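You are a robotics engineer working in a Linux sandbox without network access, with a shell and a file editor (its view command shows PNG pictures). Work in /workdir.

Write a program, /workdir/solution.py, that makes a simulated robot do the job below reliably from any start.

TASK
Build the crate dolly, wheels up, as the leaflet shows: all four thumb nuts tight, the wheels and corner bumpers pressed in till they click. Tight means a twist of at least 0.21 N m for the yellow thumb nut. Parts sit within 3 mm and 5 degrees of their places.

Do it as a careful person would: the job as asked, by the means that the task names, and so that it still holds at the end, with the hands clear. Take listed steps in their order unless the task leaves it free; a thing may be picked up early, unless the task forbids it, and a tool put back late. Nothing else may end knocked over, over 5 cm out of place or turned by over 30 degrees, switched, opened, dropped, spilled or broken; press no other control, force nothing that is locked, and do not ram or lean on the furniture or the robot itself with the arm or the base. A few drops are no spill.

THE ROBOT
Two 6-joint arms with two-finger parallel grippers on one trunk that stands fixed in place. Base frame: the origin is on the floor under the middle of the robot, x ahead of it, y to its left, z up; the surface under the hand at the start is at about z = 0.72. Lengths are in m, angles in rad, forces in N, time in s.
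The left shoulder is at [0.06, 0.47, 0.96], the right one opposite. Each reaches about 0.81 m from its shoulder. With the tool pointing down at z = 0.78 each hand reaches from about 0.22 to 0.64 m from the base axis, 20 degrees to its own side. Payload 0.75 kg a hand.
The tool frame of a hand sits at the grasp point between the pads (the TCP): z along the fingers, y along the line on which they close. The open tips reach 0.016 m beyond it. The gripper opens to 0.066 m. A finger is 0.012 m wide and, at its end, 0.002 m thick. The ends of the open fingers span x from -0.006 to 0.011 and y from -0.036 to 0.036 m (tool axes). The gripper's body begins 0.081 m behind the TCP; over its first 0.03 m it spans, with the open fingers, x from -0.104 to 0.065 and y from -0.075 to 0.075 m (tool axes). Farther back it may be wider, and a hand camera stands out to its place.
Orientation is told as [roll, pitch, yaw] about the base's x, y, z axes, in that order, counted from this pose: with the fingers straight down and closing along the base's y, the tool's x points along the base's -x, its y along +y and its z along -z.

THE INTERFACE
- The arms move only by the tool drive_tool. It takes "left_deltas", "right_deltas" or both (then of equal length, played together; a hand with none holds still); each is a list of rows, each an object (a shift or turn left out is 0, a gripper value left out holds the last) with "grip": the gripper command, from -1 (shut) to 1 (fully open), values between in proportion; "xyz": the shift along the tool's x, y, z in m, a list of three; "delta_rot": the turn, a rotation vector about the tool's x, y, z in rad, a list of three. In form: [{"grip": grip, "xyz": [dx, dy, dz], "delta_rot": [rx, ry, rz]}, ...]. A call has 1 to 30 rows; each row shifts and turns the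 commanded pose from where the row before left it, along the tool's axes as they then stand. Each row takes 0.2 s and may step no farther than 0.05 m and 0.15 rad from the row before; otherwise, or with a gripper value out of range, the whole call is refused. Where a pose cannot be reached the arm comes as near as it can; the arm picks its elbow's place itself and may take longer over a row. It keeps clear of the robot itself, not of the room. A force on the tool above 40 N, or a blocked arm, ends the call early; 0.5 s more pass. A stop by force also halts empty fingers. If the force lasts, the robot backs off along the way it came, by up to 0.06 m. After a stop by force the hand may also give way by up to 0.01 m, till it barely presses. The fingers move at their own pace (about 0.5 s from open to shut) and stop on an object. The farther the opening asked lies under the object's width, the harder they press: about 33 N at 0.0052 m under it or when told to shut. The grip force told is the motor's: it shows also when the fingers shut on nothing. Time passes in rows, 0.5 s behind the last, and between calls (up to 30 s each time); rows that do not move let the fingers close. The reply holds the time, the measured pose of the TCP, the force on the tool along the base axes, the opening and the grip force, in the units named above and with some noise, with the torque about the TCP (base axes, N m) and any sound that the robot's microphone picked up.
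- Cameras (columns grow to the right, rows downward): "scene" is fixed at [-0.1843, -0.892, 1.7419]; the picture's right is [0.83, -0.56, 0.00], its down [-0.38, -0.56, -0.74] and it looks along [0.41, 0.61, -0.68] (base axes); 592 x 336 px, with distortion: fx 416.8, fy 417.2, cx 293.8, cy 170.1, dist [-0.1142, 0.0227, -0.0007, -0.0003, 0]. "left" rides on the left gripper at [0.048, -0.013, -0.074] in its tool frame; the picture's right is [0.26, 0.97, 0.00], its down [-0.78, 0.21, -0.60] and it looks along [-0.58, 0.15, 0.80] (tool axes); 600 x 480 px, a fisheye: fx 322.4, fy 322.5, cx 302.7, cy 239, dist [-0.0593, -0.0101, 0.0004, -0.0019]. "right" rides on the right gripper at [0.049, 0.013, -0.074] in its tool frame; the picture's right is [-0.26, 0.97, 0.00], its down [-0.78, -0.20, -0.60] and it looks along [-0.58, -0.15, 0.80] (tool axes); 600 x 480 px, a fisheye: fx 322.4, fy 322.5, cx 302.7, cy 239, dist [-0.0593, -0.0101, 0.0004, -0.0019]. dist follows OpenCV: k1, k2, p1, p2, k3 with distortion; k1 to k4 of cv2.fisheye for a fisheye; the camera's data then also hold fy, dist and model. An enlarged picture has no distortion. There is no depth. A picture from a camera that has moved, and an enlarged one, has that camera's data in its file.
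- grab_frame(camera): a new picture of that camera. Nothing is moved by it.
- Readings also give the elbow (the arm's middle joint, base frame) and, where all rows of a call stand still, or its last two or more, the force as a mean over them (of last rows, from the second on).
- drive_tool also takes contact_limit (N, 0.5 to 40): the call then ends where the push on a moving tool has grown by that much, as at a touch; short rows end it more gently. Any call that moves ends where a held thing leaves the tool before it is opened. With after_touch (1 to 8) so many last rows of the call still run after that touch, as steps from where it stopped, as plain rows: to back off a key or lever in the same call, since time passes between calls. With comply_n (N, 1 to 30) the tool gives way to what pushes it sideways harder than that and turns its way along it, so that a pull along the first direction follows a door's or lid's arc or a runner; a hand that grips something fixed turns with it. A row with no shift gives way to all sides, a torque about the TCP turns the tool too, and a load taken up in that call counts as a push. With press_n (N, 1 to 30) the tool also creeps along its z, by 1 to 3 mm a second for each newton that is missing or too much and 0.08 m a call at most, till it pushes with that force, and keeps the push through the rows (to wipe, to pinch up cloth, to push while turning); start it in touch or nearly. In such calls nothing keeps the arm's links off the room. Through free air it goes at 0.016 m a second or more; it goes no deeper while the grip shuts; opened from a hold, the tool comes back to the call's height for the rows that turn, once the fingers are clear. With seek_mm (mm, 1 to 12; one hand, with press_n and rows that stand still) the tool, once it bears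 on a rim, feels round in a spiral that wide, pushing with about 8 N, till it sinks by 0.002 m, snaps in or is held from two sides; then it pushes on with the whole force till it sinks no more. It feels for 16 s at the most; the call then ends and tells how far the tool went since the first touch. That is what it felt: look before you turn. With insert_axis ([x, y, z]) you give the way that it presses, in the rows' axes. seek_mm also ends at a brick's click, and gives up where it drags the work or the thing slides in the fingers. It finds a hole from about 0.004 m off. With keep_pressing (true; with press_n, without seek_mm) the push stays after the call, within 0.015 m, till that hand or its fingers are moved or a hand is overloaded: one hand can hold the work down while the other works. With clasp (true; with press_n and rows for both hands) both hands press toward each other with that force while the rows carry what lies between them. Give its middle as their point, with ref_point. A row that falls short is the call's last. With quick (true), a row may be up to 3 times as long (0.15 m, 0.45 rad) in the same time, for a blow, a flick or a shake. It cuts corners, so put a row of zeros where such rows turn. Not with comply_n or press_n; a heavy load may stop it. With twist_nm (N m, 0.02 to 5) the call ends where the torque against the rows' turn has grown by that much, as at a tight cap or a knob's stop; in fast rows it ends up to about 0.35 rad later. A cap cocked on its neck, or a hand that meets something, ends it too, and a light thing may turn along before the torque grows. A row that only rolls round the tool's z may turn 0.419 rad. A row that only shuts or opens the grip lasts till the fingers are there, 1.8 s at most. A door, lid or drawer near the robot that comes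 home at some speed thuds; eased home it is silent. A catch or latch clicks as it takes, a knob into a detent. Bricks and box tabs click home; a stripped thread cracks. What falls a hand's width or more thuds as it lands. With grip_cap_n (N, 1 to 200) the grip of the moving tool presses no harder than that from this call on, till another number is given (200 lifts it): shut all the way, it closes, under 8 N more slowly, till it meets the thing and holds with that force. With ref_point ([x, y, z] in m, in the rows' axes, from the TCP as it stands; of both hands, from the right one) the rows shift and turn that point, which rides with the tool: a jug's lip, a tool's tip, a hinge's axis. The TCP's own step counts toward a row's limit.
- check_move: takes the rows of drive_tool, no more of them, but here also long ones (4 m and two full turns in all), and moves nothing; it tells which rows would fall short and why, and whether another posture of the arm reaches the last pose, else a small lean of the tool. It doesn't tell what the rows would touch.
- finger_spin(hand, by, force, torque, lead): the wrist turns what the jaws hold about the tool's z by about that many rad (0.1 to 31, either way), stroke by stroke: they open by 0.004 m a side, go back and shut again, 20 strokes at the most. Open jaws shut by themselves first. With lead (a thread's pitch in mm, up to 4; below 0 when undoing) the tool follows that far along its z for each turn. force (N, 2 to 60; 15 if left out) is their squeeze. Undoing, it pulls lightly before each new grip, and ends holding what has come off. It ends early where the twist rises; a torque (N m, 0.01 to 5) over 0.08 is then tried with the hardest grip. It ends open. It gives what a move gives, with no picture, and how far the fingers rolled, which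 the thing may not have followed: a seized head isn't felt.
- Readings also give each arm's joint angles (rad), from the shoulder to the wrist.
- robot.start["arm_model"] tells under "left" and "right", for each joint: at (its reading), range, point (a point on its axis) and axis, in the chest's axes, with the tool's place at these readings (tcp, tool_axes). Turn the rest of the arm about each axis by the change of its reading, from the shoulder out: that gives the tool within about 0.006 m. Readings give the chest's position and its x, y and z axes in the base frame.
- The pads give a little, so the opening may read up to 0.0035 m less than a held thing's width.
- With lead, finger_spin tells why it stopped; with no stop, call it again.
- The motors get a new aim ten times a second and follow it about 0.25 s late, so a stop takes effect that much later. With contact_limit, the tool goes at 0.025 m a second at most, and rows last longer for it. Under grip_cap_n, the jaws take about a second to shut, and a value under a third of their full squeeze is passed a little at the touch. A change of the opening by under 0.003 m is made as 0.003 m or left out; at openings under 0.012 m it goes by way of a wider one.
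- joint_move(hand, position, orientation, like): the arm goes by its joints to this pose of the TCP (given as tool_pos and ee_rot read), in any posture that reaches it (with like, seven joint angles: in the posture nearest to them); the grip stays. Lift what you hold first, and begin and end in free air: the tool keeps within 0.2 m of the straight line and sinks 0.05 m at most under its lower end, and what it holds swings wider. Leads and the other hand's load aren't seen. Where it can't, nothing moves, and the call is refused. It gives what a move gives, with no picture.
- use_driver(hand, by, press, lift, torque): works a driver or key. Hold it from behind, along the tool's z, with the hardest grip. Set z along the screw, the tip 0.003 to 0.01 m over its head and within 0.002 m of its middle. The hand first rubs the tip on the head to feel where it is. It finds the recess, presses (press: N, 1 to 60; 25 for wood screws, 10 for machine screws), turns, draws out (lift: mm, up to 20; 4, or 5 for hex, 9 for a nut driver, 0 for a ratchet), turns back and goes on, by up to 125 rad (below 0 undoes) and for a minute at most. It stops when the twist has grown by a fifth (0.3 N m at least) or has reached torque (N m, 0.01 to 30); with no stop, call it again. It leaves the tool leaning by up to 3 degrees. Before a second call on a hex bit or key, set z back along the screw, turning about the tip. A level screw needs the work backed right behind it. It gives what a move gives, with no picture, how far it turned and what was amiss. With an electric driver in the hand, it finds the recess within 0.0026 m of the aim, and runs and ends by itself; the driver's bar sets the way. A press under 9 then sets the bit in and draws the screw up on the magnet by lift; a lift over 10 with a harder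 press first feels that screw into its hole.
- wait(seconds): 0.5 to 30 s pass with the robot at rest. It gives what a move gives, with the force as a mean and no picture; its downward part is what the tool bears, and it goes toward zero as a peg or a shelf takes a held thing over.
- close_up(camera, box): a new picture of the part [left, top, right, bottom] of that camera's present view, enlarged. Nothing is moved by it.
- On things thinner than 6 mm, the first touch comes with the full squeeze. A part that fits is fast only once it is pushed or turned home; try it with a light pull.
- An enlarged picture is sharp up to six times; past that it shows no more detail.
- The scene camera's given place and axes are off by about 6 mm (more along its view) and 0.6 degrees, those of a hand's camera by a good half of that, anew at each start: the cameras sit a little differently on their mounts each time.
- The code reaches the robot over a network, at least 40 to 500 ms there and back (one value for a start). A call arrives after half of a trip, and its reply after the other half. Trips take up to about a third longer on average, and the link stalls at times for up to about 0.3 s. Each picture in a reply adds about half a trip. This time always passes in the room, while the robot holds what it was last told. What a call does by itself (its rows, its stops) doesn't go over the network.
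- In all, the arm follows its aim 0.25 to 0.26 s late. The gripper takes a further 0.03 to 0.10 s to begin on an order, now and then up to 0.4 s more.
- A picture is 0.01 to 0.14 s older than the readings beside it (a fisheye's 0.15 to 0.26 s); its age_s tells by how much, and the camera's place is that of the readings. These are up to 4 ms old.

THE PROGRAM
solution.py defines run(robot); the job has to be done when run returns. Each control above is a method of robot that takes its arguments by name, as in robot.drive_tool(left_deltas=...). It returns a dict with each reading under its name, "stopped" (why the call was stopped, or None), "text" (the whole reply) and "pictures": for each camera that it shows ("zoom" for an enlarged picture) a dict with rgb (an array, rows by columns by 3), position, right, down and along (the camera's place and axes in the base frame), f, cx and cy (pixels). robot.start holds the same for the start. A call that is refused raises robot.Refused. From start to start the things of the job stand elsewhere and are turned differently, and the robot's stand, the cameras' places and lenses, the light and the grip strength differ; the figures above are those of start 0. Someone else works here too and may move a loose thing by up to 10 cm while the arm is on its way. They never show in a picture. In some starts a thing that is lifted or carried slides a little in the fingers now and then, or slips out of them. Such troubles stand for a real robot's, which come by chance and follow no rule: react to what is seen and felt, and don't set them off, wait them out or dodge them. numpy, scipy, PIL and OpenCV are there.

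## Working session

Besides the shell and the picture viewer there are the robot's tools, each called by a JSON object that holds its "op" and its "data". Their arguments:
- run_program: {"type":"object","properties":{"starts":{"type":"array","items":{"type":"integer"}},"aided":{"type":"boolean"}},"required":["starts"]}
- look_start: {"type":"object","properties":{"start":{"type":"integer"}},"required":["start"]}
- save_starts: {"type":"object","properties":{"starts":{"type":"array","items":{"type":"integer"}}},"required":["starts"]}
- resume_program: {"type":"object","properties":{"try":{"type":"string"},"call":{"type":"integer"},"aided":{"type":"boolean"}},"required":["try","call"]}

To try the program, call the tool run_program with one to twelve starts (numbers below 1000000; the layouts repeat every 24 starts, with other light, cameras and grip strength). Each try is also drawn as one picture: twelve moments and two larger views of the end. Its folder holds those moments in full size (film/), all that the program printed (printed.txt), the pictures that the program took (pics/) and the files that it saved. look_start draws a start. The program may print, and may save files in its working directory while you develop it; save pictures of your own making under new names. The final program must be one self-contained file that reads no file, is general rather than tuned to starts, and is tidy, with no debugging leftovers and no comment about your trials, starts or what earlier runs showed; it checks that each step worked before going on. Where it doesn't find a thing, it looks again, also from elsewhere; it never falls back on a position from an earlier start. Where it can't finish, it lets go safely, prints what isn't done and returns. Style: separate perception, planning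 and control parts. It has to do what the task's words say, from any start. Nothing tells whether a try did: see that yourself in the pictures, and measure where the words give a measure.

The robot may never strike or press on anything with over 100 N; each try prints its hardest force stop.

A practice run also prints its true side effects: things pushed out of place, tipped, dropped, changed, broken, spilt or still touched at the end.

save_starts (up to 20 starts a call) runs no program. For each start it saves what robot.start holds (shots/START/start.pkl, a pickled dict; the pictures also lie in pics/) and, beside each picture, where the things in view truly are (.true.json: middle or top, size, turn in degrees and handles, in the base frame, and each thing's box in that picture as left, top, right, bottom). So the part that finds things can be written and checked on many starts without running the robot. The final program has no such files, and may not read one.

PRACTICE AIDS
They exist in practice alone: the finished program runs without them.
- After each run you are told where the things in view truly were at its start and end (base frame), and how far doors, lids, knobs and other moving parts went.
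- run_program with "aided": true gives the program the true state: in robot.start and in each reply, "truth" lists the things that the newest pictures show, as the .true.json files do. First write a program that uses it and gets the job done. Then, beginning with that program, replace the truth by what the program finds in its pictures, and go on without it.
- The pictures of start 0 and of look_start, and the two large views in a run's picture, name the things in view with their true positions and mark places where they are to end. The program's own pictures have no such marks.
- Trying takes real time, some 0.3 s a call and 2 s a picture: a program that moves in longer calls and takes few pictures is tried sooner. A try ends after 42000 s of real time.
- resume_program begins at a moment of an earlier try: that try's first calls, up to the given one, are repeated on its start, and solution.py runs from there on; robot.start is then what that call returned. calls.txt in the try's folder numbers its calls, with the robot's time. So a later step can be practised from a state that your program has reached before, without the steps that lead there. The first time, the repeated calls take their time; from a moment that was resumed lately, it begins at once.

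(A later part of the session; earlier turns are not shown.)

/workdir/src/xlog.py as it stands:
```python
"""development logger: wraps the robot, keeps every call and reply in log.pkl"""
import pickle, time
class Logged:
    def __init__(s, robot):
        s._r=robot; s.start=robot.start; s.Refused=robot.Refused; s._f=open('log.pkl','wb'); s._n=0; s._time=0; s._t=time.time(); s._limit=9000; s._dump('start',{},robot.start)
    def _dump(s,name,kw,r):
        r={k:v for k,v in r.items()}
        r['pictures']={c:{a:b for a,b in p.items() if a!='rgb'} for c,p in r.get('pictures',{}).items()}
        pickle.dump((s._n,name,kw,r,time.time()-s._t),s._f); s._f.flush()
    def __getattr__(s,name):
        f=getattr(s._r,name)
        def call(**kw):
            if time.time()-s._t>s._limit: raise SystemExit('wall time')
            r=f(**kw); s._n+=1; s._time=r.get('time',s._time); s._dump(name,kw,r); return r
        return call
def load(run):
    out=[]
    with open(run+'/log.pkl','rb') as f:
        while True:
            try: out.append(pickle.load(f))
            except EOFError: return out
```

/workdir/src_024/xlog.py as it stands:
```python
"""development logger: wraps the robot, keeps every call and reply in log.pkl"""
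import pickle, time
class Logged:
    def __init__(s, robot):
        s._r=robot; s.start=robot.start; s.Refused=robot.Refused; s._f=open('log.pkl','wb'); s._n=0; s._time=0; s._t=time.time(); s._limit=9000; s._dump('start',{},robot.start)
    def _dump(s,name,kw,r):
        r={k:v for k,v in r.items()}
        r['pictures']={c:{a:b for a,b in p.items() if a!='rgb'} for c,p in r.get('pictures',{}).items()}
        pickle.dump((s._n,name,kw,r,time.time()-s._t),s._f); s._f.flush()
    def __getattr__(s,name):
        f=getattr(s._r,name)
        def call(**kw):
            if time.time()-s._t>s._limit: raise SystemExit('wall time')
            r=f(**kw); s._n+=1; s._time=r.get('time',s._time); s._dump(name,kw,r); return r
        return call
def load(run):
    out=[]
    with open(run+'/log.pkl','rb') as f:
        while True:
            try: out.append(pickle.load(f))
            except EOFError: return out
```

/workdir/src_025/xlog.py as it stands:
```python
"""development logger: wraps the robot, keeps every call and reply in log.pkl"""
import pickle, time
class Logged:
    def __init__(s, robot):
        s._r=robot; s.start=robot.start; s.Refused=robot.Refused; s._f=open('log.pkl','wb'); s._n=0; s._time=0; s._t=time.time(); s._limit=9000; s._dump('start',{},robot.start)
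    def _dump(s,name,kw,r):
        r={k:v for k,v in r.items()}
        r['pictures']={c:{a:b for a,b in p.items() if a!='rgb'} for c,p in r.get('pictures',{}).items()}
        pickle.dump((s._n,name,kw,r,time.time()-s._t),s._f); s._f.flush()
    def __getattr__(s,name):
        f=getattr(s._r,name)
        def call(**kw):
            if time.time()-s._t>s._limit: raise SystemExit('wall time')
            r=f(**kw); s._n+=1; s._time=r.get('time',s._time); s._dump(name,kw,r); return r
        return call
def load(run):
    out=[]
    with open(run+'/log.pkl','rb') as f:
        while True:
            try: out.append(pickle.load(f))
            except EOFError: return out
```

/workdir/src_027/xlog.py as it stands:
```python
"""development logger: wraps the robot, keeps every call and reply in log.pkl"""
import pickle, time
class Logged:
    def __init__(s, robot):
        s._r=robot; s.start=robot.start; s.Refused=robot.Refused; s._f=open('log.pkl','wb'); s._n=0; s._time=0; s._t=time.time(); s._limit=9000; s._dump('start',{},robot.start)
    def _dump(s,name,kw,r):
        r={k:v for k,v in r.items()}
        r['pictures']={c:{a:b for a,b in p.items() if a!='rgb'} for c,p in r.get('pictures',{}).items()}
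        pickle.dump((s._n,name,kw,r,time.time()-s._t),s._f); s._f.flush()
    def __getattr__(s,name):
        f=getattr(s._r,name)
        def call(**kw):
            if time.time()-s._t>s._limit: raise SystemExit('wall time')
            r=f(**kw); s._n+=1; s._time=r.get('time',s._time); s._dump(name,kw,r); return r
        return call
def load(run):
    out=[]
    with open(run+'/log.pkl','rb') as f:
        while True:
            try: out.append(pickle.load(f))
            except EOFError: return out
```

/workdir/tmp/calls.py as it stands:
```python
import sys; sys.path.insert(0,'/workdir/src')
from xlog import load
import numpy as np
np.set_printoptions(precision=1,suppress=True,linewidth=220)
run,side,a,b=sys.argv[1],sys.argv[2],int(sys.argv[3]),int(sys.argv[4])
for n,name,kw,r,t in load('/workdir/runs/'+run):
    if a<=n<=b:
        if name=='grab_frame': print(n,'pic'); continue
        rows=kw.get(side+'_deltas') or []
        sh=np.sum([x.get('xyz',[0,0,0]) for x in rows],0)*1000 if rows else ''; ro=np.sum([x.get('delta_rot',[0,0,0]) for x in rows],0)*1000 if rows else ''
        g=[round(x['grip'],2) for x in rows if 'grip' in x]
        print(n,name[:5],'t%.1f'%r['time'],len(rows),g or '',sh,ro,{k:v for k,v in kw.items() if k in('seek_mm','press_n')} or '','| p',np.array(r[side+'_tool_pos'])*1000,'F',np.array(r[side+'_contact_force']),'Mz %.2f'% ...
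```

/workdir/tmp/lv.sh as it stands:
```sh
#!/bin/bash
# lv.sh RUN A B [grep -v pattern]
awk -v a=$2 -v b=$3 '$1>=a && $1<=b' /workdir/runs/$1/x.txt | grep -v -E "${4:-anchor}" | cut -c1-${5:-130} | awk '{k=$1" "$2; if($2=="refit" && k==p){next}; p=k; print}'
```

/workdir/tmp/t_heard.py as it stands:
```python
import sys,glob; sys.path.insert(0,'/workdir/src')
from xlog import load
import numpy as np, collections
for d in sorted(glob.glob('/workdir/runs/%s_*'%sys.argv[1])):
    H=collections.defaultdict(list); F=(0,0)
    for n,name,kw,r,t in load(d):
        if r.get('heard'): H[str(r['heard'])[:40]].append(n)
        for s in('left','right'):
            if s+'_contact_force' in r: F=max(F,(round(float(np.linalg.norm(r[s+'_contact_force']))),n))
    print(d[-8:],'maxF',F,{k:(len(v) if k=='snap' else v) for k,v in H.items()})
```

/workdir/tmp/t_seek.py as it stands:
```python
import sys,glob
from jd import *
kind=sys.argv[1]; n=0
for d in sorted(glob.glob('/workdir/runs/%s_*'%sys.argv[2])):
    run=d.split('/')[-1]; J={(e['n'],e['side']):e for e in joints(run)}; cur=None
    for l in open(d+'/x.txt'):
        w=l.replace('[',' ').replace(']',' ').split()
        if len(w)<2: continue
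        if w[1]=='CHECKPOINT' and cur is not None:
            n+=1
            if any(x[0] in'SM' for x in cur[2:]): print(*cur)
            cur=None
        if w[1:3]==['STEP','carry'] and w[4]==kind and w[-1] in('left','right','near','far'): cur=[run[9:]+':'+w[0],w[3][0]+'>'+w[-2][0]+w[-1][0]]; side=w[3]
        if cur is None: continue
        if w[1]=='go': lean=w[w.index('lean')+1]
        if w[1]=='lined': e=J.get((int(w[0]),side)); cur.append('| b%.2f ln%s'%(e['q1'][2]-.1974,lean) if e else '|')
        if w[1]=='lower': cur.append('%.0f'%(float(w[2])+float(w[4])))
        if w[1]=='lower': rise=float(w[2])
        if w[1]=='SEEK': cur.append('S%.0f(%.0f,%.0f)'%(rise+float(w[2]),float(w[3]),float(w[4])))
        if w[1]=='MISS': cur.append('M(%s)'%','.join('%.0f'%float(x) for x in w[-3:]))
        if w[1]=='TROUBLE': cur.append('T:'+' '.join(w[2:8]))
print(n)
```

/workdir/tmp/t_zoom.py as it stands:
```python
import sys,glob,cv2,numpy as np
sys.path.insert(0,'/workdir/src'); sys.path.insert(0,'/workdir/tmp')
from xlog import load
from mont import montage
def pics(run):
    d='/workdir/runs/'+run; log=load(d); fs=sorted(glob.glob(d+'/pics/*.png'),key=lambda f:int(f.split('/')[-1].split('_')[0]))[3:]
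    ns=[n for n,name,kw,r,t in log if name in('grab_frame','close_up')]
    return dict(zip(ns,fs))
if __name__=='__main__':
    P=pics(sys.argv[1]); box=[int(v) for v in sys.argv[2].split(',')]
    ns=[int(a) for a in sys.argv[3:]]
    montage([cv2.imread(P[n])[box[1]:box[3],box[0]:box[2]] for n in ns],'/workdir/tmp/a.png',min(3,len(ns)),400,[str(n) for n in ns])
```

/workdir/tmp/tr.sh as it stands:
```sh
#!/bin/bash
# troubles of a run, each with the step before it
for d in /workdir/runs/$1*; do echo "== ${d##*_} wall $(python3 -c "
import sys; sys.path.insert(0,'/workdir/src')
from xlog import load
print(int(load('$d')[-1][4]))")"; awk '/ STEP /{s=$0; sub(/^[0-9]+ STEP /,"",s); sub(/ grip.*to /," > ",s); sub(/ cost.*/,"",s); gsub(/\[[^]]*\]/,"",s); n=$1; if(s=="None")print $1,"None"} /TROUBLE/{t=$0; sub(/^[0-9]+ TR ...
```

```bash
cd /workdir/tmp; python3 t_seek.py bumper '033' | cut -c1-260; python3 t_bw.py 033; echo; python3 t_seek.py wheel '033' | cut -c1-260
```

```text
112:1056 r>fr | b0.92 ln3 12 S2(1,1)
112:1092 l>fl | b0.89 ln10 13 S5(0,2) T:the bumper has slid too far
112:1226 l>nl | b1.24 ln12 11 S1(-0,-0)
115:1199 l>fl | b0.66 ln30 14 S7(2,-4) M(-3,3,28) T:the bumper has slid too far
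115:1239 l>fl | b0.66 ln30 11 S4(1,-1) M(-4,5,14) | b0.90 ln30 14 S4(-0,2) M(-2,3,25) | b1.12 ln30 14 S2(3,-4) T:the bumper has slid too far
115:1298 l>fl | b0.81 ln44 14 S3(1,-5) T:the bumper has slid too far
115:1402 r>nr | b1.57 ln24 13 S4(-0,-2) M(-1,-2,27) | b1.60 ln24 10 9 S4(0,4) T:the bumper has slid too far
115:1443 l>nl | b1.21 ln45 12 S10(2,-2) 10 S1(3,-0) T:the bumper has slid too far
115:1500 r>nr | b1.45 ln45 12 S2(0,-2) M(-1,-3,23) | b1.42 ln45 12 S7(-2,3) 4 3 T:the bumper has slid too far
115:1594 l>nl | b1.22 ln45 12 S-1(1,2)
120:1001 l>fl | b0.94 ln2 12 S1(1,1)
120:1034 r>fr | b0.99 ln2 11 S0(1,1)
120:1143 r>nr | b1.47 ln12 12 S-0(1,1)
121:1053 r>fr | b1.21 ln2 13 S6(1,0) M(-0,2,12) | b1.21 ln2 11 S5(-1,0) T:the bumper has slid too far
121:1093 r>fr | b1.14 ln10 13 S12(2,1) M(2,3,13) | b1.12 ln10 13 S13(-0,0) M(-1,2,13) | b1.09 ln10 8 3 2
125:1272 r>fr | b0.76 ln30 14 S7(1,7) 7 S1(-2,1) T:the bumper has slid too far
125:1412 r>nr | b1.34 ln45 14 S3(0,-8) M(1,-4,25) | b1.32 ln45 14 S8(-1,6) 7 T:the bumper has slid too far
127:1198 l>nl | b1.24 ln12 12 S-1(1,-0)
128:1016 r>fr | b0.97 ln2 13 S-0(2,-1)
129:1003 l>fl | b0.91 ln2 14 S2(-3,4)
58
126:1020 r>fr g0 w32.9 sq12 ln2  7 | 120:1001 l>fl g0 w33.0 sq12 ln2 S 12 | 120:1143 r>nr g7 w33.0 sq11 ln12 S 12 | 122:1229 r>nr g7 w33.0 sq11 ln12  7 | 125:1240 l>fl g7 w33.0 sq11 ln10  7 | 128:1051 l>fl g0 w33.1 sq11 ln2  9 | 128:1119 l>nl g0 w33.1 sq11 ln1  7 | 129:1003 l>fl g0 w33.2 sq10 ln2 S 14 | 125:1272 r>fr g4 w33.3 sq11 ln30 SS 14 | 125:1453 r>nr g21 w33.3 sq12 ln45  11 | 127:1198 l>nl g7 w33.3 sq13 ln12 S 12 | 112:1124 l>fl g0 w33.4 sq13 ln2  7 | 122:1187 l>nl g7 w33.5 sq11 ln12  8 | 125:1412 r>nr g6 w33.5 sq11 ln45 SSM 14 | 112:1092 l>fl g7 w33.6 sq12 ln10 S 13 | 112:1226 l>nl g7 w33.6 sq12 ln12 S 11 | 115:1298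 l>fl g6 w33.6 sq12 ln44 S 14 | 115:1402 r>nr g3 w33.6 sq12 ln24 SSM 13 | 115:1500 r>nr g6 w33.6 sq12 ln45 SSM 12 | 115:1541 r>nr g21 w33.6 sq12 ln45  11 | 115:1594 l>nl g18 w33.6 sq12 ln45 S 12 | 123:1072 r>fr g0 w33.6 sq11 ln2  8 | 123:1137 l>nl g0 w33.6 sq12 ln0  7 | 124:1143 r>fr g0 w33.6 sq10 ln2  9 | 127:1050 l>fl g0 w33.6 sq11 ln2  11 | 128:1160 r>nr g1 w33.6 sq11 ln8  8 | 112:1056 r>fr g0 w33.8 sq10 ln3 S 12 | 121:1093 r>fr g1 w33.8 sq11 ln10 SSMM 13 | 121:1192 r>nr g0 w33.8 sq11 ln0  7 | 121:1227 l>nl g7 w33.8 sq10 ln12  9 | 125:1373 l>nl g7 w33.8 sq11 ln12  10 | 126:1052 l>fl g3 w33.8 sq11 ln23  6 | 128:1016 r>fr g0 w33.8 sq12 ln2 S 13 | 129:1151 r>nr g7 w33.8 sq11 ln12  9 | 115:1199 l>fl g4 w33.9 sq12 ln30 SM 14 | 115:1239 l>fl g4 w33.9 sq12 ln30 SSSMM 11 | 115:1333 l>fl g21 w33.9 sq12 ln44  9 | 115:1443 l>nl g6 w33.9 sq12 ln45 SS 12 | 120:1034 r>fr g0 w33.9 sq10 ln2 S 11 | 120:1101 l>nl g0 w33.9 sq11 ln0  10 | 124:1108 l>fl g0 w33.9 sq10 ln2  8 | 124:1206 r>nr g1 w33.9 sq11 ln8  8 | 124:1246 l>nl g7 w33.9 sq12 ln12  6 | 127:1092 r>fr g7 w33.9 sq11 ln10  7 | 127:1159 r>nr g1 w33.9 sq11 ln8  8 | 121:1014 l>fl g0 w34.0 sq12 ln2  9 | 121:1053 r>fr g0 w34.0 sq11 ln2 SSM 13 | 122:1088 r>fr g0 w34.0 sq10 ln2  10 | 122:1125 l>fl g0 w34.0 sq11 ln2  8 | 123:1169 r>nr g1 w34.0 sq10 ln8  8 | 112:1187 r>nr g1 w34.1 sq11 ln8  8 | 125:1312 r>fr g12 w34.1 sq12 ln24  8 | 126:1148 l>nl g1 w34.1 sq10 ln9  9 | 126:1189 r>nr g7 w34.1 sq10 ln12  10 | 129:1039 r>fr g0 w34.1 sq10 ln2  9 | 129:1111 l>nl g0 w34.1 sq11 ln0  8 | 123:1037 l>fl g0 w34.4 sq11 ln2  7 | 115:1162 r>fr g7 w37.0 sq11 ln11  8 | 
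120:959 l>nl | b1.87 ln53 29 21 13 8 7 S1(-0,-3)
121:853 r>fr | b1.16 ln3 30 21 14 9 S1(-2,-0)
124:1014 r>nr | b1.73 ln50 29 22 14 11 S-0(-2,1)
125:1047 r>fr | b0.93 ln1 28 22 14 11 S1(2,2)
126:876 l>fl | b0.52 ln23 31 24 17 S1(1,-3)
51
```

```bash
cd /workdir/tmp; bash lv.sh 033_start122 1070 1092 'anchor' 200; python3 - <<'E'
from off import *
for n,name,kw,rep,t in load('/workdir/runs/033_start122'):
    if rep.get('heard'): print(n,name,rep['heard'])
    if n==1086: print(kw); print(rep['text'])
E
```

```text
1071 go left 24 [325.  131.4 843.5] lean 50 q [-12.8   4.7  19.6  11.    9.8 -19.3] miss [ 3.  -3.1 -0.2 10.4 -6.8  2.8]
1074   refit wheel 0.56 293 [  3.    0.5  -1.5  -7.    7.1 -33.8]
1076   refit wheel 0.58 292 [ 0.1 -0.1 -0.  -1.6 -0.6 -9.2]
1079   lined up [ 0.3 -0.5  0.6 -0.5 -3.5  3.5]
1080   lower 28.50 lag 1.35 [-1.5  3.2  3.3]
1081   lower 20.63 lag 1.35 [-2.   2.1  3. ]
1082   lower 12.75 lag 1.65 [-1.4  2.5  2.9]
1083   lower 4.87 lag 3.40 [-1.   5.8  7.9]
1084   lower -3.00 lag 3.92 [-2.9  7.7  9.3]
1085   refit wheel 0.53 188 [0.3 0.1 0.  0.8 3.7 5.4]
1085   down [ 1.2 -0.1 14.4] [-2.9  7.7  9.3]
1088   refit wheel 0.58 167 [-0.2 -0.   0.2 -1.6 -1.1  0.3]
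1088   verify wheel near left [0.2 0.2 1.1]
1088 CHECKPOINT t=1588 cpu=127
1088 STEP carry right bumper [  14.6 -457.1   -7.8] grip 0 cost 0.0 to far right
1090 go left 21 [305.  500.  955.7] lean 0 q [ 1.1 -2.9 22.3  0.1 11.8  1.3] miss [ -2.9  -1.8   0.6  -2.2 -12.1  10.4]
1091 go right 10 [ 464.3 -479.7  783.7] lean 0 q [ 0.   4.9 18.7 -1.   8.1 -5.2] miss [ 1.9  1.3 -1.3  2.9 -0.9 -1.2]
1092   refit bumper 0.96 75 [-1.   1.4  0.1 -0.2  1.2  1.9]
980 drive_tool snap
1017 drive_tool snap
1055 drive_tool snap
1084 drive_tool snap
1086 drive_tool pop
{'left_deltas': [{'xyz': [-0.007631577509771059, 0.0036125863974854067, -0.005317854665848609], 'delta_rot': [0.004500946653593899, -0.0008020609152178556, -0.007423034012061717]}, {}, {'grip': 0.909090909090909}], 'quick': False}
time: 1586.1
left_tool_pos: [0.3153, 0.1224, 0.798]
left_ee_rot: [0.363, -0.79, -0.25]
left_contact_force: [1.0, -2.6, -4.9]
left_mean force: [0.74, -2.81, -3.44]
left_torque: [0.02, -0.03, -0.11]
left_width: 0.063
left_finger_force: 0.0
left_joint angles: [1.293, 0.613, 0.0, 1.895, -1.115, 0.991, 2.018]
left_elbow: [0.121, 0.2568, 1.1709]
right_tool_pos: [0.3056, -0.5083, 0.9598]
right_ee_rot: [-0.085, 0.023, 0.04]
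right_contact_force: [1.1, -0.8, -1.0]
right_mean force: [1.47, 0.21, -0.83]
right_torque: [0.03, -0.05, 0.0]
right_width: 0.022
right_finger_force: 0.1
right_joint angles: [-0.084, -0.295, 0.0, 2.225, -0.094, 1.225, -0.093]
right_elbow: [0.03, -0.4669, 1.2642]
left joints allow a turn about the tool's z of: [2.094, -1.047]
chest position: [-0.0001, -0.0001, 0.96]
chest axes: [[1.0, 0.0, 0.0], [0.0, 1.0, 0.0], [0.0, 0.0, 1.0]]
heard: pop
1123 drive_tool snap
1156 drive_tool snap
1227 drive_tool snap
1268 drive_tool snap
```

```bash
cd /workdir/tmp; bash lv.sh 033_start123 170 200 'xxx' 230; bash lv.sh 033_start126 1108 1150 'anchor' 230; grep -l "Shift" ../runs/02[3-6]*/x.txt | wc -l; cd ..; for r in 023 024 025 026; do bash tmp/tr.sh $r | grep Shift; done
```

```text
174   pegs [11.2, 11.2]
175 STOP ['stopped in row 8 (right hand): the held thing left the tool; the commanded pose is now the measured one']
178   lead [39.3  0.3] [(array([-0. , -2.7, -0.2, -7. , -7.4,  0.1]), array([-2.3,  1.9, 14. ])), (array([ -3.7,  -0.4, -13.1,  -5.6,   8.8,  -3.2]), array([-5.3, -4.7, 26.6]))]
182   anchor deck 0.72 372 [-1.4  2.9 -0.8 -3.2 -3.7 -4.1] 
182   anchor mat 0.79 129 [-0.2  0.4  0.1 -2.3  1.   1.1] 
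183   anchor deck 0.66 368 [ 1.3 -0.1 -0.4  0.2  4.3  3.8] 
183   anchor mat 0.75 120 [ 0.2  0.1  0.3  0.1 -1.4  2. ] 
183   deck at [-1.3  2.3 -0.2 -0.8 -1.6 -2.2] from [37.8 -1.5]
183 TROUBLE stopped in row 8 (right hand): the held thing left the tool; the commanded pose is now the measured one 
183 CHECKPOINT t=290 cpu=36
183 STEP Shift(station=(-0.094, -0.022), pitch=8)
184 go left 14 [305.  500.  955.7] lean 0 q [ 1.1 -3.  22.3  0.3 12.3  1.3] miss [ 1.3  1.3 -2.5  1.  -2.6  3.6]
185 go right 15 [ 305.  -500.   955.7] lean 0 q [-0.9 -3.1 22.5 -0.8 11.8 -1.2] miss [-0.7  0.2 -0.8  5.1  5.6 -5.9]
186 go left 14 [420.6 207.5 804.7] lean 8 q [-6.8  4.9 17.8  1.5  7.7 -7.4] miss [ 1.  -2.  -1.9 -1.9  1.7  0.8]
187   anchor deck 0.75 344 [-0.4  0.2 -0.2 -1.2 -1.5 -2.1] 
187   anchor mat 0.79 124 [-0.2  0.3  0.1 -1.9  0.8  1. ] 
189   anchor deck 0.71 318 [ 0.2 -0.  -0.9 -4.3 -3.  -0.7] 
189   anchor mat 0.75 101 [-0.5  0.2 -0.1  0.4 -0.2 -0.3] 
194 go right 15 [ 418.5 -166.5  805.2] lean 8 q [ 7.7  5.6 16.5 -2.   8.3  8.2] miss [-2.1 -0.3 -1.3  5.2 -4.3 -6.8]
195   anchor deck 0.69 294 [ 0.8 -0.3 -1.  -0.5  0.5  1.9] 
195   anchor mat 0.74 106 [-0.2  0.   0.3 -0.1 -0.8  0.7] 
197   anchor deck 0.72 250 [ 0.3  0.5 -0.3  2.3  0.8 -0.7] 
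197   anchor mat 0.70 90 [-0.3 -0.2 -0.3 -0.  -0.5 -0.5] 
200   pegs [11.2, 11.2]
1110   pegs [11.2, 11.2]
1111   lead [-83.1 -15. ] [(array([-0.1, -1. ,  4. , -4.7,  3.4,  1.9]), array([  2.7,  -4.5, -11.4])), (array([  4.5,  -1.3,   3.7,   5.7, -11.5,  -2.7]), array([ -2.9,   0.9, -13.6]))]
1112 STOP ['stopped in row 10 (right hand): the held thing left the tool; the commanded pose is now the measured one']
1115   lead [-11.5  -0.7] [(array([-15. ,  -5.3,  -6.9,  11.2,  11.7, -33.4]), array([11.7, -8.9, -2.7])), (array([ -7.8,   0.6,  -5.1, -13.3,  21.7,   4.2]), array([7. , 0.1, 2.7]))]
1120   deck at [  1.4  -3.4   2.3  -1.5  19.7 -69.2] from [-27.1  -4.5]
1120 TROUBLE stopped in row 10 (right hand): the held thing left the tool; the commanded pose is now the measured one 
1120 CHECKPOINT t=2172 cpu=130
1120 STEP Shift(station=(0.04, 0.0), pitch=8)
1121 go left 18 [305.  500.  955.7] lean 0 q [ 1.  -3.1 22.6 -0.3 11.7  1.5] miss [ 0.5  2.1  0.3 -2.2  3.5 -7.1]
1122 go right 11 [ 305.  -500.   955.7] lean 0 q [-1.4 -3.2 22.7  0.  12.4 -1.6] miss [ 0.8 -0.4  1.  -2.2  1.4  1.1]
1123 go left 18 [376.9  62.  813.1] lean 6 q [-9.5  6.9 13.7  0.6 10.  -8.9] miss [ 1.9  0.7 -0.  -6.  -2.2  1.7]
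1131 go right 11 [ 357.3 -311.3  813.9] lean 6 q [ 5.1  2.1 22.2 -1.   6.8  6.2] miss [-0.9 -0.4 -1.1  0.8  1.6  1.3]
1139   pegs [11.2, 11.2]
1140   lead [-26.2  -6. ] [(array([ 0.3, -1.5,  3.8, -2.1,  1.3, -2.2]), array([-5.9,  6.8, -8.2])), (array([  6. ,  -1.6,   3.5,   3.9, -14. ,  -3.5]), array([-10.4,  -3.4,   0.3]))]
1141   lead [36.4 -1. ] [(array([  5.9,   1.3,   7.8,  -8.7, -17.5,  -0.4]), array([-13.3,  13.1,  -2. ])), (array([  4.4,   1.4,   7.3,   7.2, -15.3,  -3.9]), array([-10.2,  -2.3,  -3.5]))]
1142   lead [39.5 -0.9] [(array([  6.8,   2.1,   7.6,  -7.7, -15.6,  -0.4]), array([-6.6,  3.3, -2.2])), (array([  4.8,   2.1,   7.3,   7.5, -19.3,  -1.9]), array([-10.2,  -3.8,  -3.6]))]
1143   lead [40.  0.] [(array([ 0.6, -0.7,  0.2, -1.2, -4.4, -8.2]), array([  8.2, -10.2,  -3. ])), (array([ 0.2, -0.4, -0. , -2.7, -6.1,  2.2]), array([ 0.6,  0.2, 13.8]))]
1148   deck at [ 1.5  0.5 -0.1 -1.1 -3.7  2.9] from [39.5 -0.9]
1148 CHECKPOINT t=2230 cpu=132
1148 STEP carry left bumper [128.2 397.6  -0.7] grip 1 cost 1.2 to near left
1150 go right 12 [ 305.  -500.   955.7] lean 0 q [-1.4 -3.1 22.6  0.  12.5 -1.6] miss [-0.3  0.1  1.  -2.9 -5.7  1.2]
48
1151-1182 Shift(station=(0.04, 0.0), pitch=8) | S:the held thing left the tool; the comman
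229-235 Shift(station=(-0.094, -0.022), pitc | the deck is not where it was 
1112-1118 Shift(station=(-0.094, -0.022), pitc | the deck is not where it was 
1124-1129 Shift(station=(-0.094, -0.022), pitc | the deck is not where it was 
1414-1420 Shift(station=(-0.094, -0.022), pitc | the deck is not where it was 
1426-1431 Shift(station=(-0.094, -0.022), pitc | the deck is not where it was 
1704-1708 Shift(station=(-0.094, -0.022), pitc | the deck is not where it was 
```

```bash
cd /workdir/tmp; for r in 022 023 024 025 026; do python3 t_heard.py $r | grep -v "{'snap': 8}$" | grep -v '{}$'; done; cat > t_snap.py <<'E'
"""where do the snaps happen: in carrying or in pressing; and force before"""
from off import *
import collections
C=collections.Counter()
for d in sorted(glob.glob('/workdir/runs/%s_*'%sys.argv[1])):
    steps=[(int(l.split()[0]),' '.join(l.split()[2:5])) for l in open(d+'/x.txt') if ' STEP ' in l]
    out=[]
    for n,name,kw,rep,t in load(d):
        if rep.get('heard'):
            s=[x for x in steps if x[0]<n][-1][1].split()
            C[s[0],s[2],rep['heard']]+=1
            if s[0]!='fasten': out.append((n,s[2],rep['heard'],'seek' if 'seek_mm' in kw else ''))
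    if out: print(d[-12:],out)
print(C)
E
python3 t_snap.py '0[23][3-6]'
```

```text
_start70 maxF (24, 882) {'snap': 2}
_start72 maxF (27, 1063) {'snap': 4}
_start73 maxF (28, 1327) {'snap': 4}
_start74 maxF (27, 110) {'snap': 4}
_start75 maxF (26, 1133) {'snap': 5}
_start76 maxF (27, 981) {'snap': 5}
_start77 maxF (30, 101) {'snap': 7}
_start78 maxF (25, 974) {'snap': 4}
_start79 maxF (25, 972) {'snap': 4}
_start80 maxF (26, 978) {'snap': 4}
_start81 maxF (27, 1147) {'snap': 4}
_start82 maxF (29, 1383) {'snap': 8, 'pop': [911]}
_start94 maxF (28, 199) {'snap': 8, 'pop': [1027]}
/023_start72 [(886, 'wheel', 'snap', 'seek')]
/023_start73 [(1202, 'wheel', 'snap', '')]
/023_start74 [(836, 'wheel', 'snap', 'seek'), (953, 'wheel', 'snap', '')]
/023_start76 [(981, 'wheel', 'snap', '')]
/023_start81 [(857, 'wheel', 'snap', '')]
/023_start82 [(909, 'wheel', 'snap', ''), (911, 'wheel', 'pop', ''), (1000, 'wheel', 'snap', ''), (1314, 'bumper', 'snap', 'seek')]
/023_start83 [(1455, 'bumper', 'snap', 'seek')]
/024_start85 [(1275, 'bumper', 'snap', 'seek')]
/024_start89 [(1009, 'wheel', 'snap', '')]
/024_start94 [(1025, 'wheel', 'snap', ''), (1027, 'wheel', 'pop', ''), (1056, 'wheel', 'snap', 'seek')]
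/025_start99 [(913, 'wheel', 'snap', 'seek')]
026_start109 [(876, 'wheel', 'snap', 'seek')]
026_start114 [(1053, 'wheel', 'snap', 'seek')]
033_start122 [(1084, 'wheel', 'snap', ''), (1086, 'wheel', 'pop', '')]
033_start123 [(995, 'wheel', 'snap', '')]
Counter({('fasten', 'wheel', 'snap'): 208, ('fasten', 'bumper', 'snap'): 186, ('carry', 'wheel', 'snap'): 16, ('carry', 'wheel', 'pop'): 3, ('carry', 'bumper', 'snap'): 3})
```

```bash
cd /workdir; for r in 023 024 025 026 033; do echo $r $(bash tmp/tr.sh $r | grep -c "left the"); done; cd tmp; python3 calls.py 033_start123 right 173 179; python3 calls.py 033_start126 right 1109 1116; python3 - <<'E'
from off import *
for n,name,kw,rep,t in load('/workdir/runs/033_start123'):
    if n in(174,175): print({k:v for k,v in kw.items() if 'deltas' not in k}); print(rep['text'])
E
```

```text
023 9
024 4
025 1
026 4
033 6
173 drive t275.1 2  [ 0.5 -0.2 -0.8] [1.1 0.8 0.5]  | p [ 422.6 -161.6  759.7] F [1.3 0.9 0.8] Mz 0.01 w 30.4 q6 0.714  
174 drive t276.3 1 [-1.0] [0 0 0] [0 0 0]  | p [ 422.5 -161.9  759.6] F [ 2.7  2.3 -0.1] Mz -0.04 w 11.2 q6 0.716  
175 drive t279.1 11  [-17.2  -1.  -29.1] [-3.9 94.  15.2]  | p [ 427.  -164.3  778.5] F [-3.2 -2.9  0.2] Mz 0.07 w 0.0 q6 0.853 stopped in row 8 (right hand): the held thing left the tool; 
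176 joint t280.0 0     | p [ 427.  -164.2  778.6] F [-3.2 -2.9 -0.2] Mz 0.06 w 0.0 q6 0.853  
177 joint t280.9 0     | p [ 427.4 -163.9  778.6] F [ 5.2  5.1 -2.6] Mz -0.08 w 0.0 q6 0.852  
178 drive t283.9 11  [15.9 -0.9 26.2] [  6.8 -61.4 -14.6]  | p [ 423.4 -163.4  772.2] F [-5.3 -4.7 26.6] Mz -0.11 w 0.0 q6 0.726  
179 drive t285.3 3 [-0.09] [-11.5   2.  -19.9] [-17.2 -23.1   6. ]  | p [ 423.1 -163.9  772.7] F [-1.4 -0.9 -1.2] Mz 0.11 w 30.0 q6 0.731  
1109 drive t2150.0 5  [ 1.2 -0.1 13.6] [-0.  -0.7  0.5]  | p [ 299.1 -338.7  767. ] F [-1.4 -0.7  7.9] Mz -0.05 w 29.8 q6 0.419  
1110 drive t2151.3 1 [-1.0] [0 0 0] [0 0 0]  | p [ 299.5 -338.8  766.7] F [1.2 1.2 7. ] Mz -0.08 w 11.2 q6 0.412  
1111 drive t2153.9 8  [-14.9   1.8 -24. ] [-22.7  64.8 -18.6]  | p [ 302.  -338.   781.4] F [ -2.9   0.9 -13.6] Mz 0.07 w 11.2 q6 0.576  
1112 drive t2157.2 22  [-121.1   10.4    3.6] [ 3.6 16.5 -0.1]  | p [ 363.4 -331.   783.9] F [-1.6 -1.5 -0.4] Mz 0.07 w 0.0 q6 0.672 stopped in row 10 (right hand): the held thing left the tool 
1113 joint t2158.3 0     | p [ 363.4 -331.   783.9] F [-1.9 -0.5  0.8] Mz 0.07 w 0.0 q6 0.672  
1114 joint t2159.5 0     | p [ 363.9 -330.7  783.8] F [ 2.1  2.4 -0.9] Mz 0.02 w 0.0 q6 0.668  
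1115 drive t2164.4 20  [ 6.6  4.9 14.8] [   7.3 -104.1   -2.5]  | p [ 366.  -328.5  767.4] F [7.  0.1 2.7] Mz -0.05 w 0.0 q6 0.476  
1116 drive t2166.3 3 [-0.09] [-8.  -1.9 -1.6] [ -7.7 -13.4   8.7]  | p [ 366.6 -328.   767.4] F [ 2.   0.7 -1.2] Mz -0.06 w 30.1 q6 0.471  
{'quick': False, 'grip_cap_n': 200}
time: 276.3
left_tool_pos: [0.4233, 0.2059, 0.7589]
left_ee_rot: [0.023, -0.143, -0.04]
left_contact_force: [-1.6, 0.6, 8.3]
left_mean force: [-0.78, 0.75, 7.99]
left_torque: [-0.23, -0.18, -0.02]
left_width: 0.0112
left_finger_force: 32.5
left_joint angles: [0.674, 0.607, 0.0, 1.766, -0.166, 0.672, 0.759]
left_elbow: [0.2321, 0.3331, 1.172]
right_tool_pos: [0.4225, -0.1619, 0.7596]
right_ee_rot: [-0.037, -0.183, 0.084]
right_contact_force: [2.7, 2.3, -0.1]
right_mean force: [2.56, 1.72, -0.07]
right_torque: [0.09, 0.09, -0.04]
right_width: 0.0112
right_finger_force: 33.3
right_joint angles: [0.764, 0.661, 0.0, 1.658, -0.22, 0.716, 0.841]
right_elbow: [0.2272, -0.3101, 1.16]
left joints allow a turn about the tool's z of: [3.84, -2.269]
right joints allow a turn about the tool's z of: [2.094, -3.84]
chest position: [-0.0001, 0.0, 0.96]
chest axes: [[1.0, 0.0, 0.0001], [0.0, 1.0, 0.0], [-0.0001, 0.0, 1.0]]
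{'quick': False}
time: 279.1
left_tool_pos: [0.4213, 0.2058, 0.7738]
left_ee_rot: [0.031, -0.045, -0.056]
left_contact_force: [-1.4, 0.8, -4.9]
left_torque: [0.26, -0.15, -0.09]
left_width: 0.0112
left_finger_force: 33.2
left_joint angles: [0.654, 0.606, 0.0, 1.693, -0.07, 0.824, 0.646]
left_elbow: [0.234, 0.336, 1.1731]
right_tool_pos: [0.427, -0.1643, 0.7785]
right_ee_rot: [-0.042, -0.105, 0.073]
right_contact_force: [-3.2, -2.9, 0.2]
right_torque: [0.13, -0.24, 0.07]
right_width: 0.0
right_finger_force: 24.2
right_joint angles: [0.735, 0.654, 0.0, 1.581, -0.127, 0.853, 0.744]
right_elbow: [0.2298, -0.3161, 1.1618]
left joints allow a turn about the tool's z of: [3.665, -2.269]
right joints allow a turn about the tool's z of: [2.269, -3.665]
chest position: [0.0001, 0.0, 0.96]
chest axes: [[1.0, 0.0, -0.0001], [0.0, 1.0, 0.0], [0.0001, 0.0, 1.0]]
stopped in row 8 (right hand): the held thing left the tool; the commanded pose is now the measured one
```

```bash
cd /workdir/tmp; bash lv.sh 033_start125 886 905 'anchor|refit' 200;  echo ...; bash lv.sh 033_start125 945 975 'anchor|refit' 200; python3 calls.py 033_start125 right 955 968
```

```text
888   verify nut far right [ 0.9  8.5 12.3]
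888 CHECKPOINT t=1606 cpu=114
888 STEP fasten right nut far right cost 0.9
890 go right 31 [ 511.9 -107.5  828.4] lean 4 q [  6.5  10.6   5.9   0.7  15.2 -27.1] miss [-0.8  0.  -1.6 -0.1 -1.1  1. ]
891 go left 15 [337.7 150.7 814.2] lean 6 q [-8.8  4.4 18.5  0.9  8.  -9.6] miss [ 2.8 -1.9  2.9 -0.5 -5.4  4. ]
900   steadied 11.20 [-1.7  1.3  4.5]
901   verify nut far right [0.1 8.2 2.6]
903   verify nut far right [0.4 8.6 4.2]
...
949   verify nut far right [0.6 5.4 6.7]
954   on nut 28.60 [-0.5  1.1  2.2  2.6 -0.6  0.1]
955   free 2.70 [ -0.2  -2.    2.3  -2.4   9.6 -13.1] [-9.  -7.5  0.4] 0.06
962   verify nut far right [0.6 4.1 8.4]
964 STOP ['stopped in row 2 (right hand): the force on the tool passed its limit at 40 N (the readings are from after the stop); the commanded pose is now the measured one']
965   helper 11.20 [-0.9  0.9  2. ] [ 1.5  2.2  0.8  0.5  5.1 32.8]
967 TROUBLE stopped in row 2 (right hand): the force on the tool passed its limit at 40 N (the readings are from after the stop); the commanded pose is now the measured one 
967 CHECKPOINT t=1744 cpu=120
967 STEP Shift(station=(-0.135, -0.022), pitch=8)
968 go left 15 [305.  500.  955.7] lean 0 q [ 1.3 -2.9 22.4 -0.2 11.9  1.3] miss [-4.3  0.6  0.2  3.9  3.4  6.7]
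970 go right 26 [ 305.  -500.   955.7] lean 0 q [-1.2 -3.  22.5  0.4 11.6 -1.2] miss [-1.9 -1.7  0.5  0.9  0.4  0.3]
971 go left 15 [340.2 153.7 814.2] lean 5 q [-8.8  4.4 18.2  1.   8.3 -9.8] miss [-1.3  2.5 -5.  -0.2  3.3  9.8]
955 drive t1724.2 15  [ 11.4 -23.9  12.4] [ 129.6   25.7 5401.4]  | p [523.9 -97.  778.6] F [-9.  -7.5  0.4] Mz 0.06 w 28.3 q6 1.459  
956 drive t1725.8 3 [0.27] [ 4.2  0.7 -5. ] [-14.   18.8 -13.4]  | p [523.9 -96.9 776.1] F [13.5  9.9 -1.9] Mz 0.01 w 42.4 q6 1.457  
957 drive t1727.1 2  [-3.5  0.8  4.2] [ 14.9 -14.1  16.5]  | p [522.3 -97.8 775.4] F [ 1.3  0.9 -0.7] Mz 0.04 w 42.4 q6 1.463  
958 drive t1728.3 2  [-0.7  1.5 -2.7] [-4.4 -2.6  2.9]  | p [526.1 -95.9 791.3] F [-0.4  0.4  4.8] Mz 0.01 w 42.4 q6 1.504  
959 drive t1729.6 2  [-3.4 -0.5  8.3] [  4.  -11.1   2.3]  | p [ 522.2 -100.3  773.9] F [14.7 11.9  3.6] Mz 0.04 w 42.4 q6 1.473  
960 drive t1730.9 2  [  7.1   1.1 -24.2] [-12.2  38.   -4.9]  | p [523.9 -98.2 782.7] F [18.5 14.5 -3.8] Mz 0.02 w 42.4 q6 1.482  
961 drive t1734.8 15  [ 1.6 24.2 18.2] [ -115.4   -15.5 -5398.6]  | p [520.2 -97.9 775.3] F [-11.1  -8.1   0.1] Mz -0.05 w 42.4 q6 1.477  
962 pic
963 drive t1737.2 2  [ 2.1 -4.4 -1.5] [ 5.5  4.5 -7. ]  | p [527.7 -92.1 798. ] F [-27.2 -22.5   6.8] Mz -0.04 w 42.4 q6 1.504  
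964 drive t1738.8 2  [-2.2 -0.6  5.9] [-1.9 -8.   3.2]  | p [527.7 -90.2 800.8] F [8.1 6.2 1.3] Mz 0.04 w 42.4 q6 1.510 stopped in row 2 (right hand): the force on the tool passed  
965 joint t1739.8 0     | p [528.4 -89.7 807.5] F [-14.2 -10.9   2. ] Mz 0.02 w 42.4 q6 1.520  
966 drive t1741.5 0     | p [528.5 -89.6 807.8] F [-14.2 -11.3   1.3] Mz -0.03 w 42.4 q6 1.520  
967 drive t1743.5 0     | p [528.4 -89.4 808.2] F [-11.8  -9.4   1.4] Mz 0.02 w 42.4 q6 1.522  
968 drive t1748.0 0     | p [528.7 -88.8 808.9] F [-10.1  -7.8   2. ] Mz -0.03 w 42.4 q6 1.522  
```

```bash
cd /workdir/tmp; bash lv.sh 033_start125 221 345 'anchor|refit|hint' 170 | cut -c1-170 | awk '!/ go /||NR%4==0' | head -70; python3 calls.py 033_start125 right 305 314
```

```text
221   verify fork far left [0.7 1.4 8.5]
221 CHECKPOINT t=443 cpu=50
221 STEP carry right fork [ -55.1 -258.6    0.8] grip 1 cost 1.6 to far right
223 go left 16 [305.  500.  955.7] lean 0 q [ 1.4 -2.9 22.4 -0.  12.   1.3] miss [-0.8 -2.7  0.9 -5.2 -4.6 -2.9]
231   at grip [-0.3 -0.2 -0.2 -1.6 -0.  -0.2]
232   gripped 32.20 30.10
234 STOP ['stopped in row 10 (right hand): the held thing left the tool; the commanded pose is now the measured one']
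235 TROUBLE stopped in row 10 (right hand): the held thing left the tool; the commanded pose is now the measured one 
235 CHECKPOINT t=471 cpu=51
235 CHECKPOINT t=471 cpu=51
235 SEARCH fork 0
238 ADMIT fork 0.47 [ 539.  -158.1  757.1] tilt 155 []
238 CHECKPOINT t=476 cpu=55
238 STEP carry right fork [  72.  -258.3    0.4] grip 2 cost 1.8 to far right
247   at grip [ 0.5 -0.  -0.3  4.7 -2.5  1. ]
248   gripped 32.50 31.00
250 go right 16 [516.2 -88.1 834.7] lean 16 q [  6.1   9.2   8.8   3.1  11.9 -10.3] miss [ 0.5 -1.8  0.8  0.2  2.1 -1. ]
259   lined up [-0.6  0.6 -0.1 -1.2  3.9 -1.7]
261   hooked [ 3.1  1.7 19.6] [ 4.1 15.3 69. ] [15.1  9.3 -1.6]
261   MISS 0 offset [0. 0. 0.] drift [ 0.   0.4 -0. ] landing [ 3.1  1.7 19.6]
269   lined up [-1.  -1.2  0.6 -1.5 -0.1  3.2]
271   hooked [-0.  -2.8 12.6] [ 2.8 12.5  5.4] [-1.8 -0.8 -2.5]
272   lower 7.50 lag 0.71 [-14.7 -10.5   0.6]
273   lower 2.25 lag 0.98 [3.2 1.2 2.6]
274   lower -3.00 lag 4.85 [-2.7 -2.5  9.2]
275   down [1.  1.3 7.3] [-2.7 -2.5  9.2]
278   verify fork far right [0.8 1.1 8.4]
278 CHECKPOINT t=544 cpu=61
278 STEP carry left fork [ 71.4 257.6   0.9] grip 1 cost 2.4 to near left
289   at grip [ 0.  -0.3  0.6  2.  -5.5 -1.9]
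290   gripped 32.50 30.90
296   lined up [-0.1 -0.6 -0.2  0.4 -0.7  1.1]
298   hooked [-1.1  0.8 10.5] [ 1.4 10.3  4.6] [-1.7 -0.2  1.7]
299   lower 7.50 lag 0.18 [-3.   2.5  2.9]
300   lower 2.25 lag -0.18 [ 1.7 -1.   2.8]
301   lower -3.00 lag 3.27 [-1.5  0.9  9.9]
302   down [0.3 0.8 2.9] [-1.5  0.9  9.9]
305   verify fork near left [0.  0.4 3.5]
305 CHECKPOINT t=593 cpu=65
305 STEP Nudge(cost=np.float64(7.0), hand=<p10_job.Hand object at 0x7f68d954afd0>, part=<p10_job.Part object at 0x7f68d71736a0>, start=array([[-0.1,  1. , -0.2,  0. ],
308 go right 18 [ 523.1 -136.2  810.7] lean 0 q [ 6.2  9.5  8.8  0.4 12.9 -0.9] miss [  3.9   0.1   1.8   5.7 -10.5  -1.8]
312 STOP ['right hand out of reach, approached as far as the arm can: row 5 (row 5: joint 2 at its end (1 is at the shoulder); short by 0.007 m and 0.035 rad)']
313 CHECKPOINT t=612 cpu=65
313 SEARCH fork 0
316 ADMIT fork 0.53 [ 540.  -158.9  757.6] tilt 158 []
316 CHECKPOINT t=616 cpu=67
316 STEP Nudge(cost=np.float64(7.0), hand=<p10_job.Hand object at 0x7f68d954afd0>, part=<p10_job.Part object at 0x7f68d71733e0>, start=array([[ 0.5,  0.8, -0.2,  0. ],
326 CHECKPOINT t=636 cpu=68
326 SEARCH fork 0
328 go right 5 [ 519.  -176.2  870.4] lean 0 q [ 5.6  7.7 10.2  0.4 13.2  2.7] miss [-0.8 -0.4 -1.6 -4.2  2.3  4.3]
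329 ADMIT fork 0.57 [ 496.5 -192.8  727.1] tilt 0 []
329 CHECKPOINT t=640 cpu=68
329 STEP carry right fork [ -41.7 -211.3    1.5] grip 0 cost 1.8 to near right
331 go right 5 [ 504.5 -191.5  807.8] lean 0 q [ 5.5  7.7 12.3  0.4 11.1  3.9] miss [-1.5  0.  -1.2 -0.4  0.8 -4. ]
338   at grip [ 1.  -0.2  1.   1.  -2.8 -2.2]
339   gripped 32.20 31.00
305 pic
306 drive t595.8 1 [1.0] [0 0 0] [0 0 0]  | p [ 308.1 -497.3  954. ] F [-0.3 -0.4 -1.6] Mz 0.01 w 65.5 q6 1.169  
307 drive t600.1 0     | p [ 308.1 -497.3  954.2] F [-1.4 -0.8 -1.4] Mz -0.02 w 65.5 q6 1.169  
308 drive t605.0 20  [-306.5  273.4  163.9] [ -39.    21.8 -709. ]  | p [ 521.9 -132.1  808.2] F [-13.   -9.5   1.5] Mz -0.05 w 65.5 q6 1.295  
309 drive t606.2 2  [-3.9 -3.5 -3.7] [  4.1 -14.    2.6]  | p [ 526.8 -129.4  811.7] F [-15.2 -10.2   0.5] Mz -0.01 w 65.5 q6 1.299  
310 pic
311 drive t608.6 1 [-1.0] [0 0 0] [0 0 0]  | p [ 527.7 -129.1  811.8] F [-7.8 -6.   0.4] Mz -0.06 w 0.0 q6 1.295  
312 drive t610.5 6  [ 0.6 -4.6 38.5] [  3.9 181.7  49.6]  | p [ 534.2 -127.7  798.5] F [-30.  -21.8   8. ] Mz -0.02 w 0.0 q6 1.587  
313 joint t611.6 0     | p [ 534.8 -127.7  801.2] F [-10.3  -6.7  -0.7] Mz 0.02 w 0.0 q6 1.590  
314 drive t613.0 1 [1.0] [0 0 0] [0 0 0]  | p [ 535.1 -127.3  804. ] F [-13.1  -8.   -0.4] Mz -0.04 w 66.0 q6 1.597  
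```

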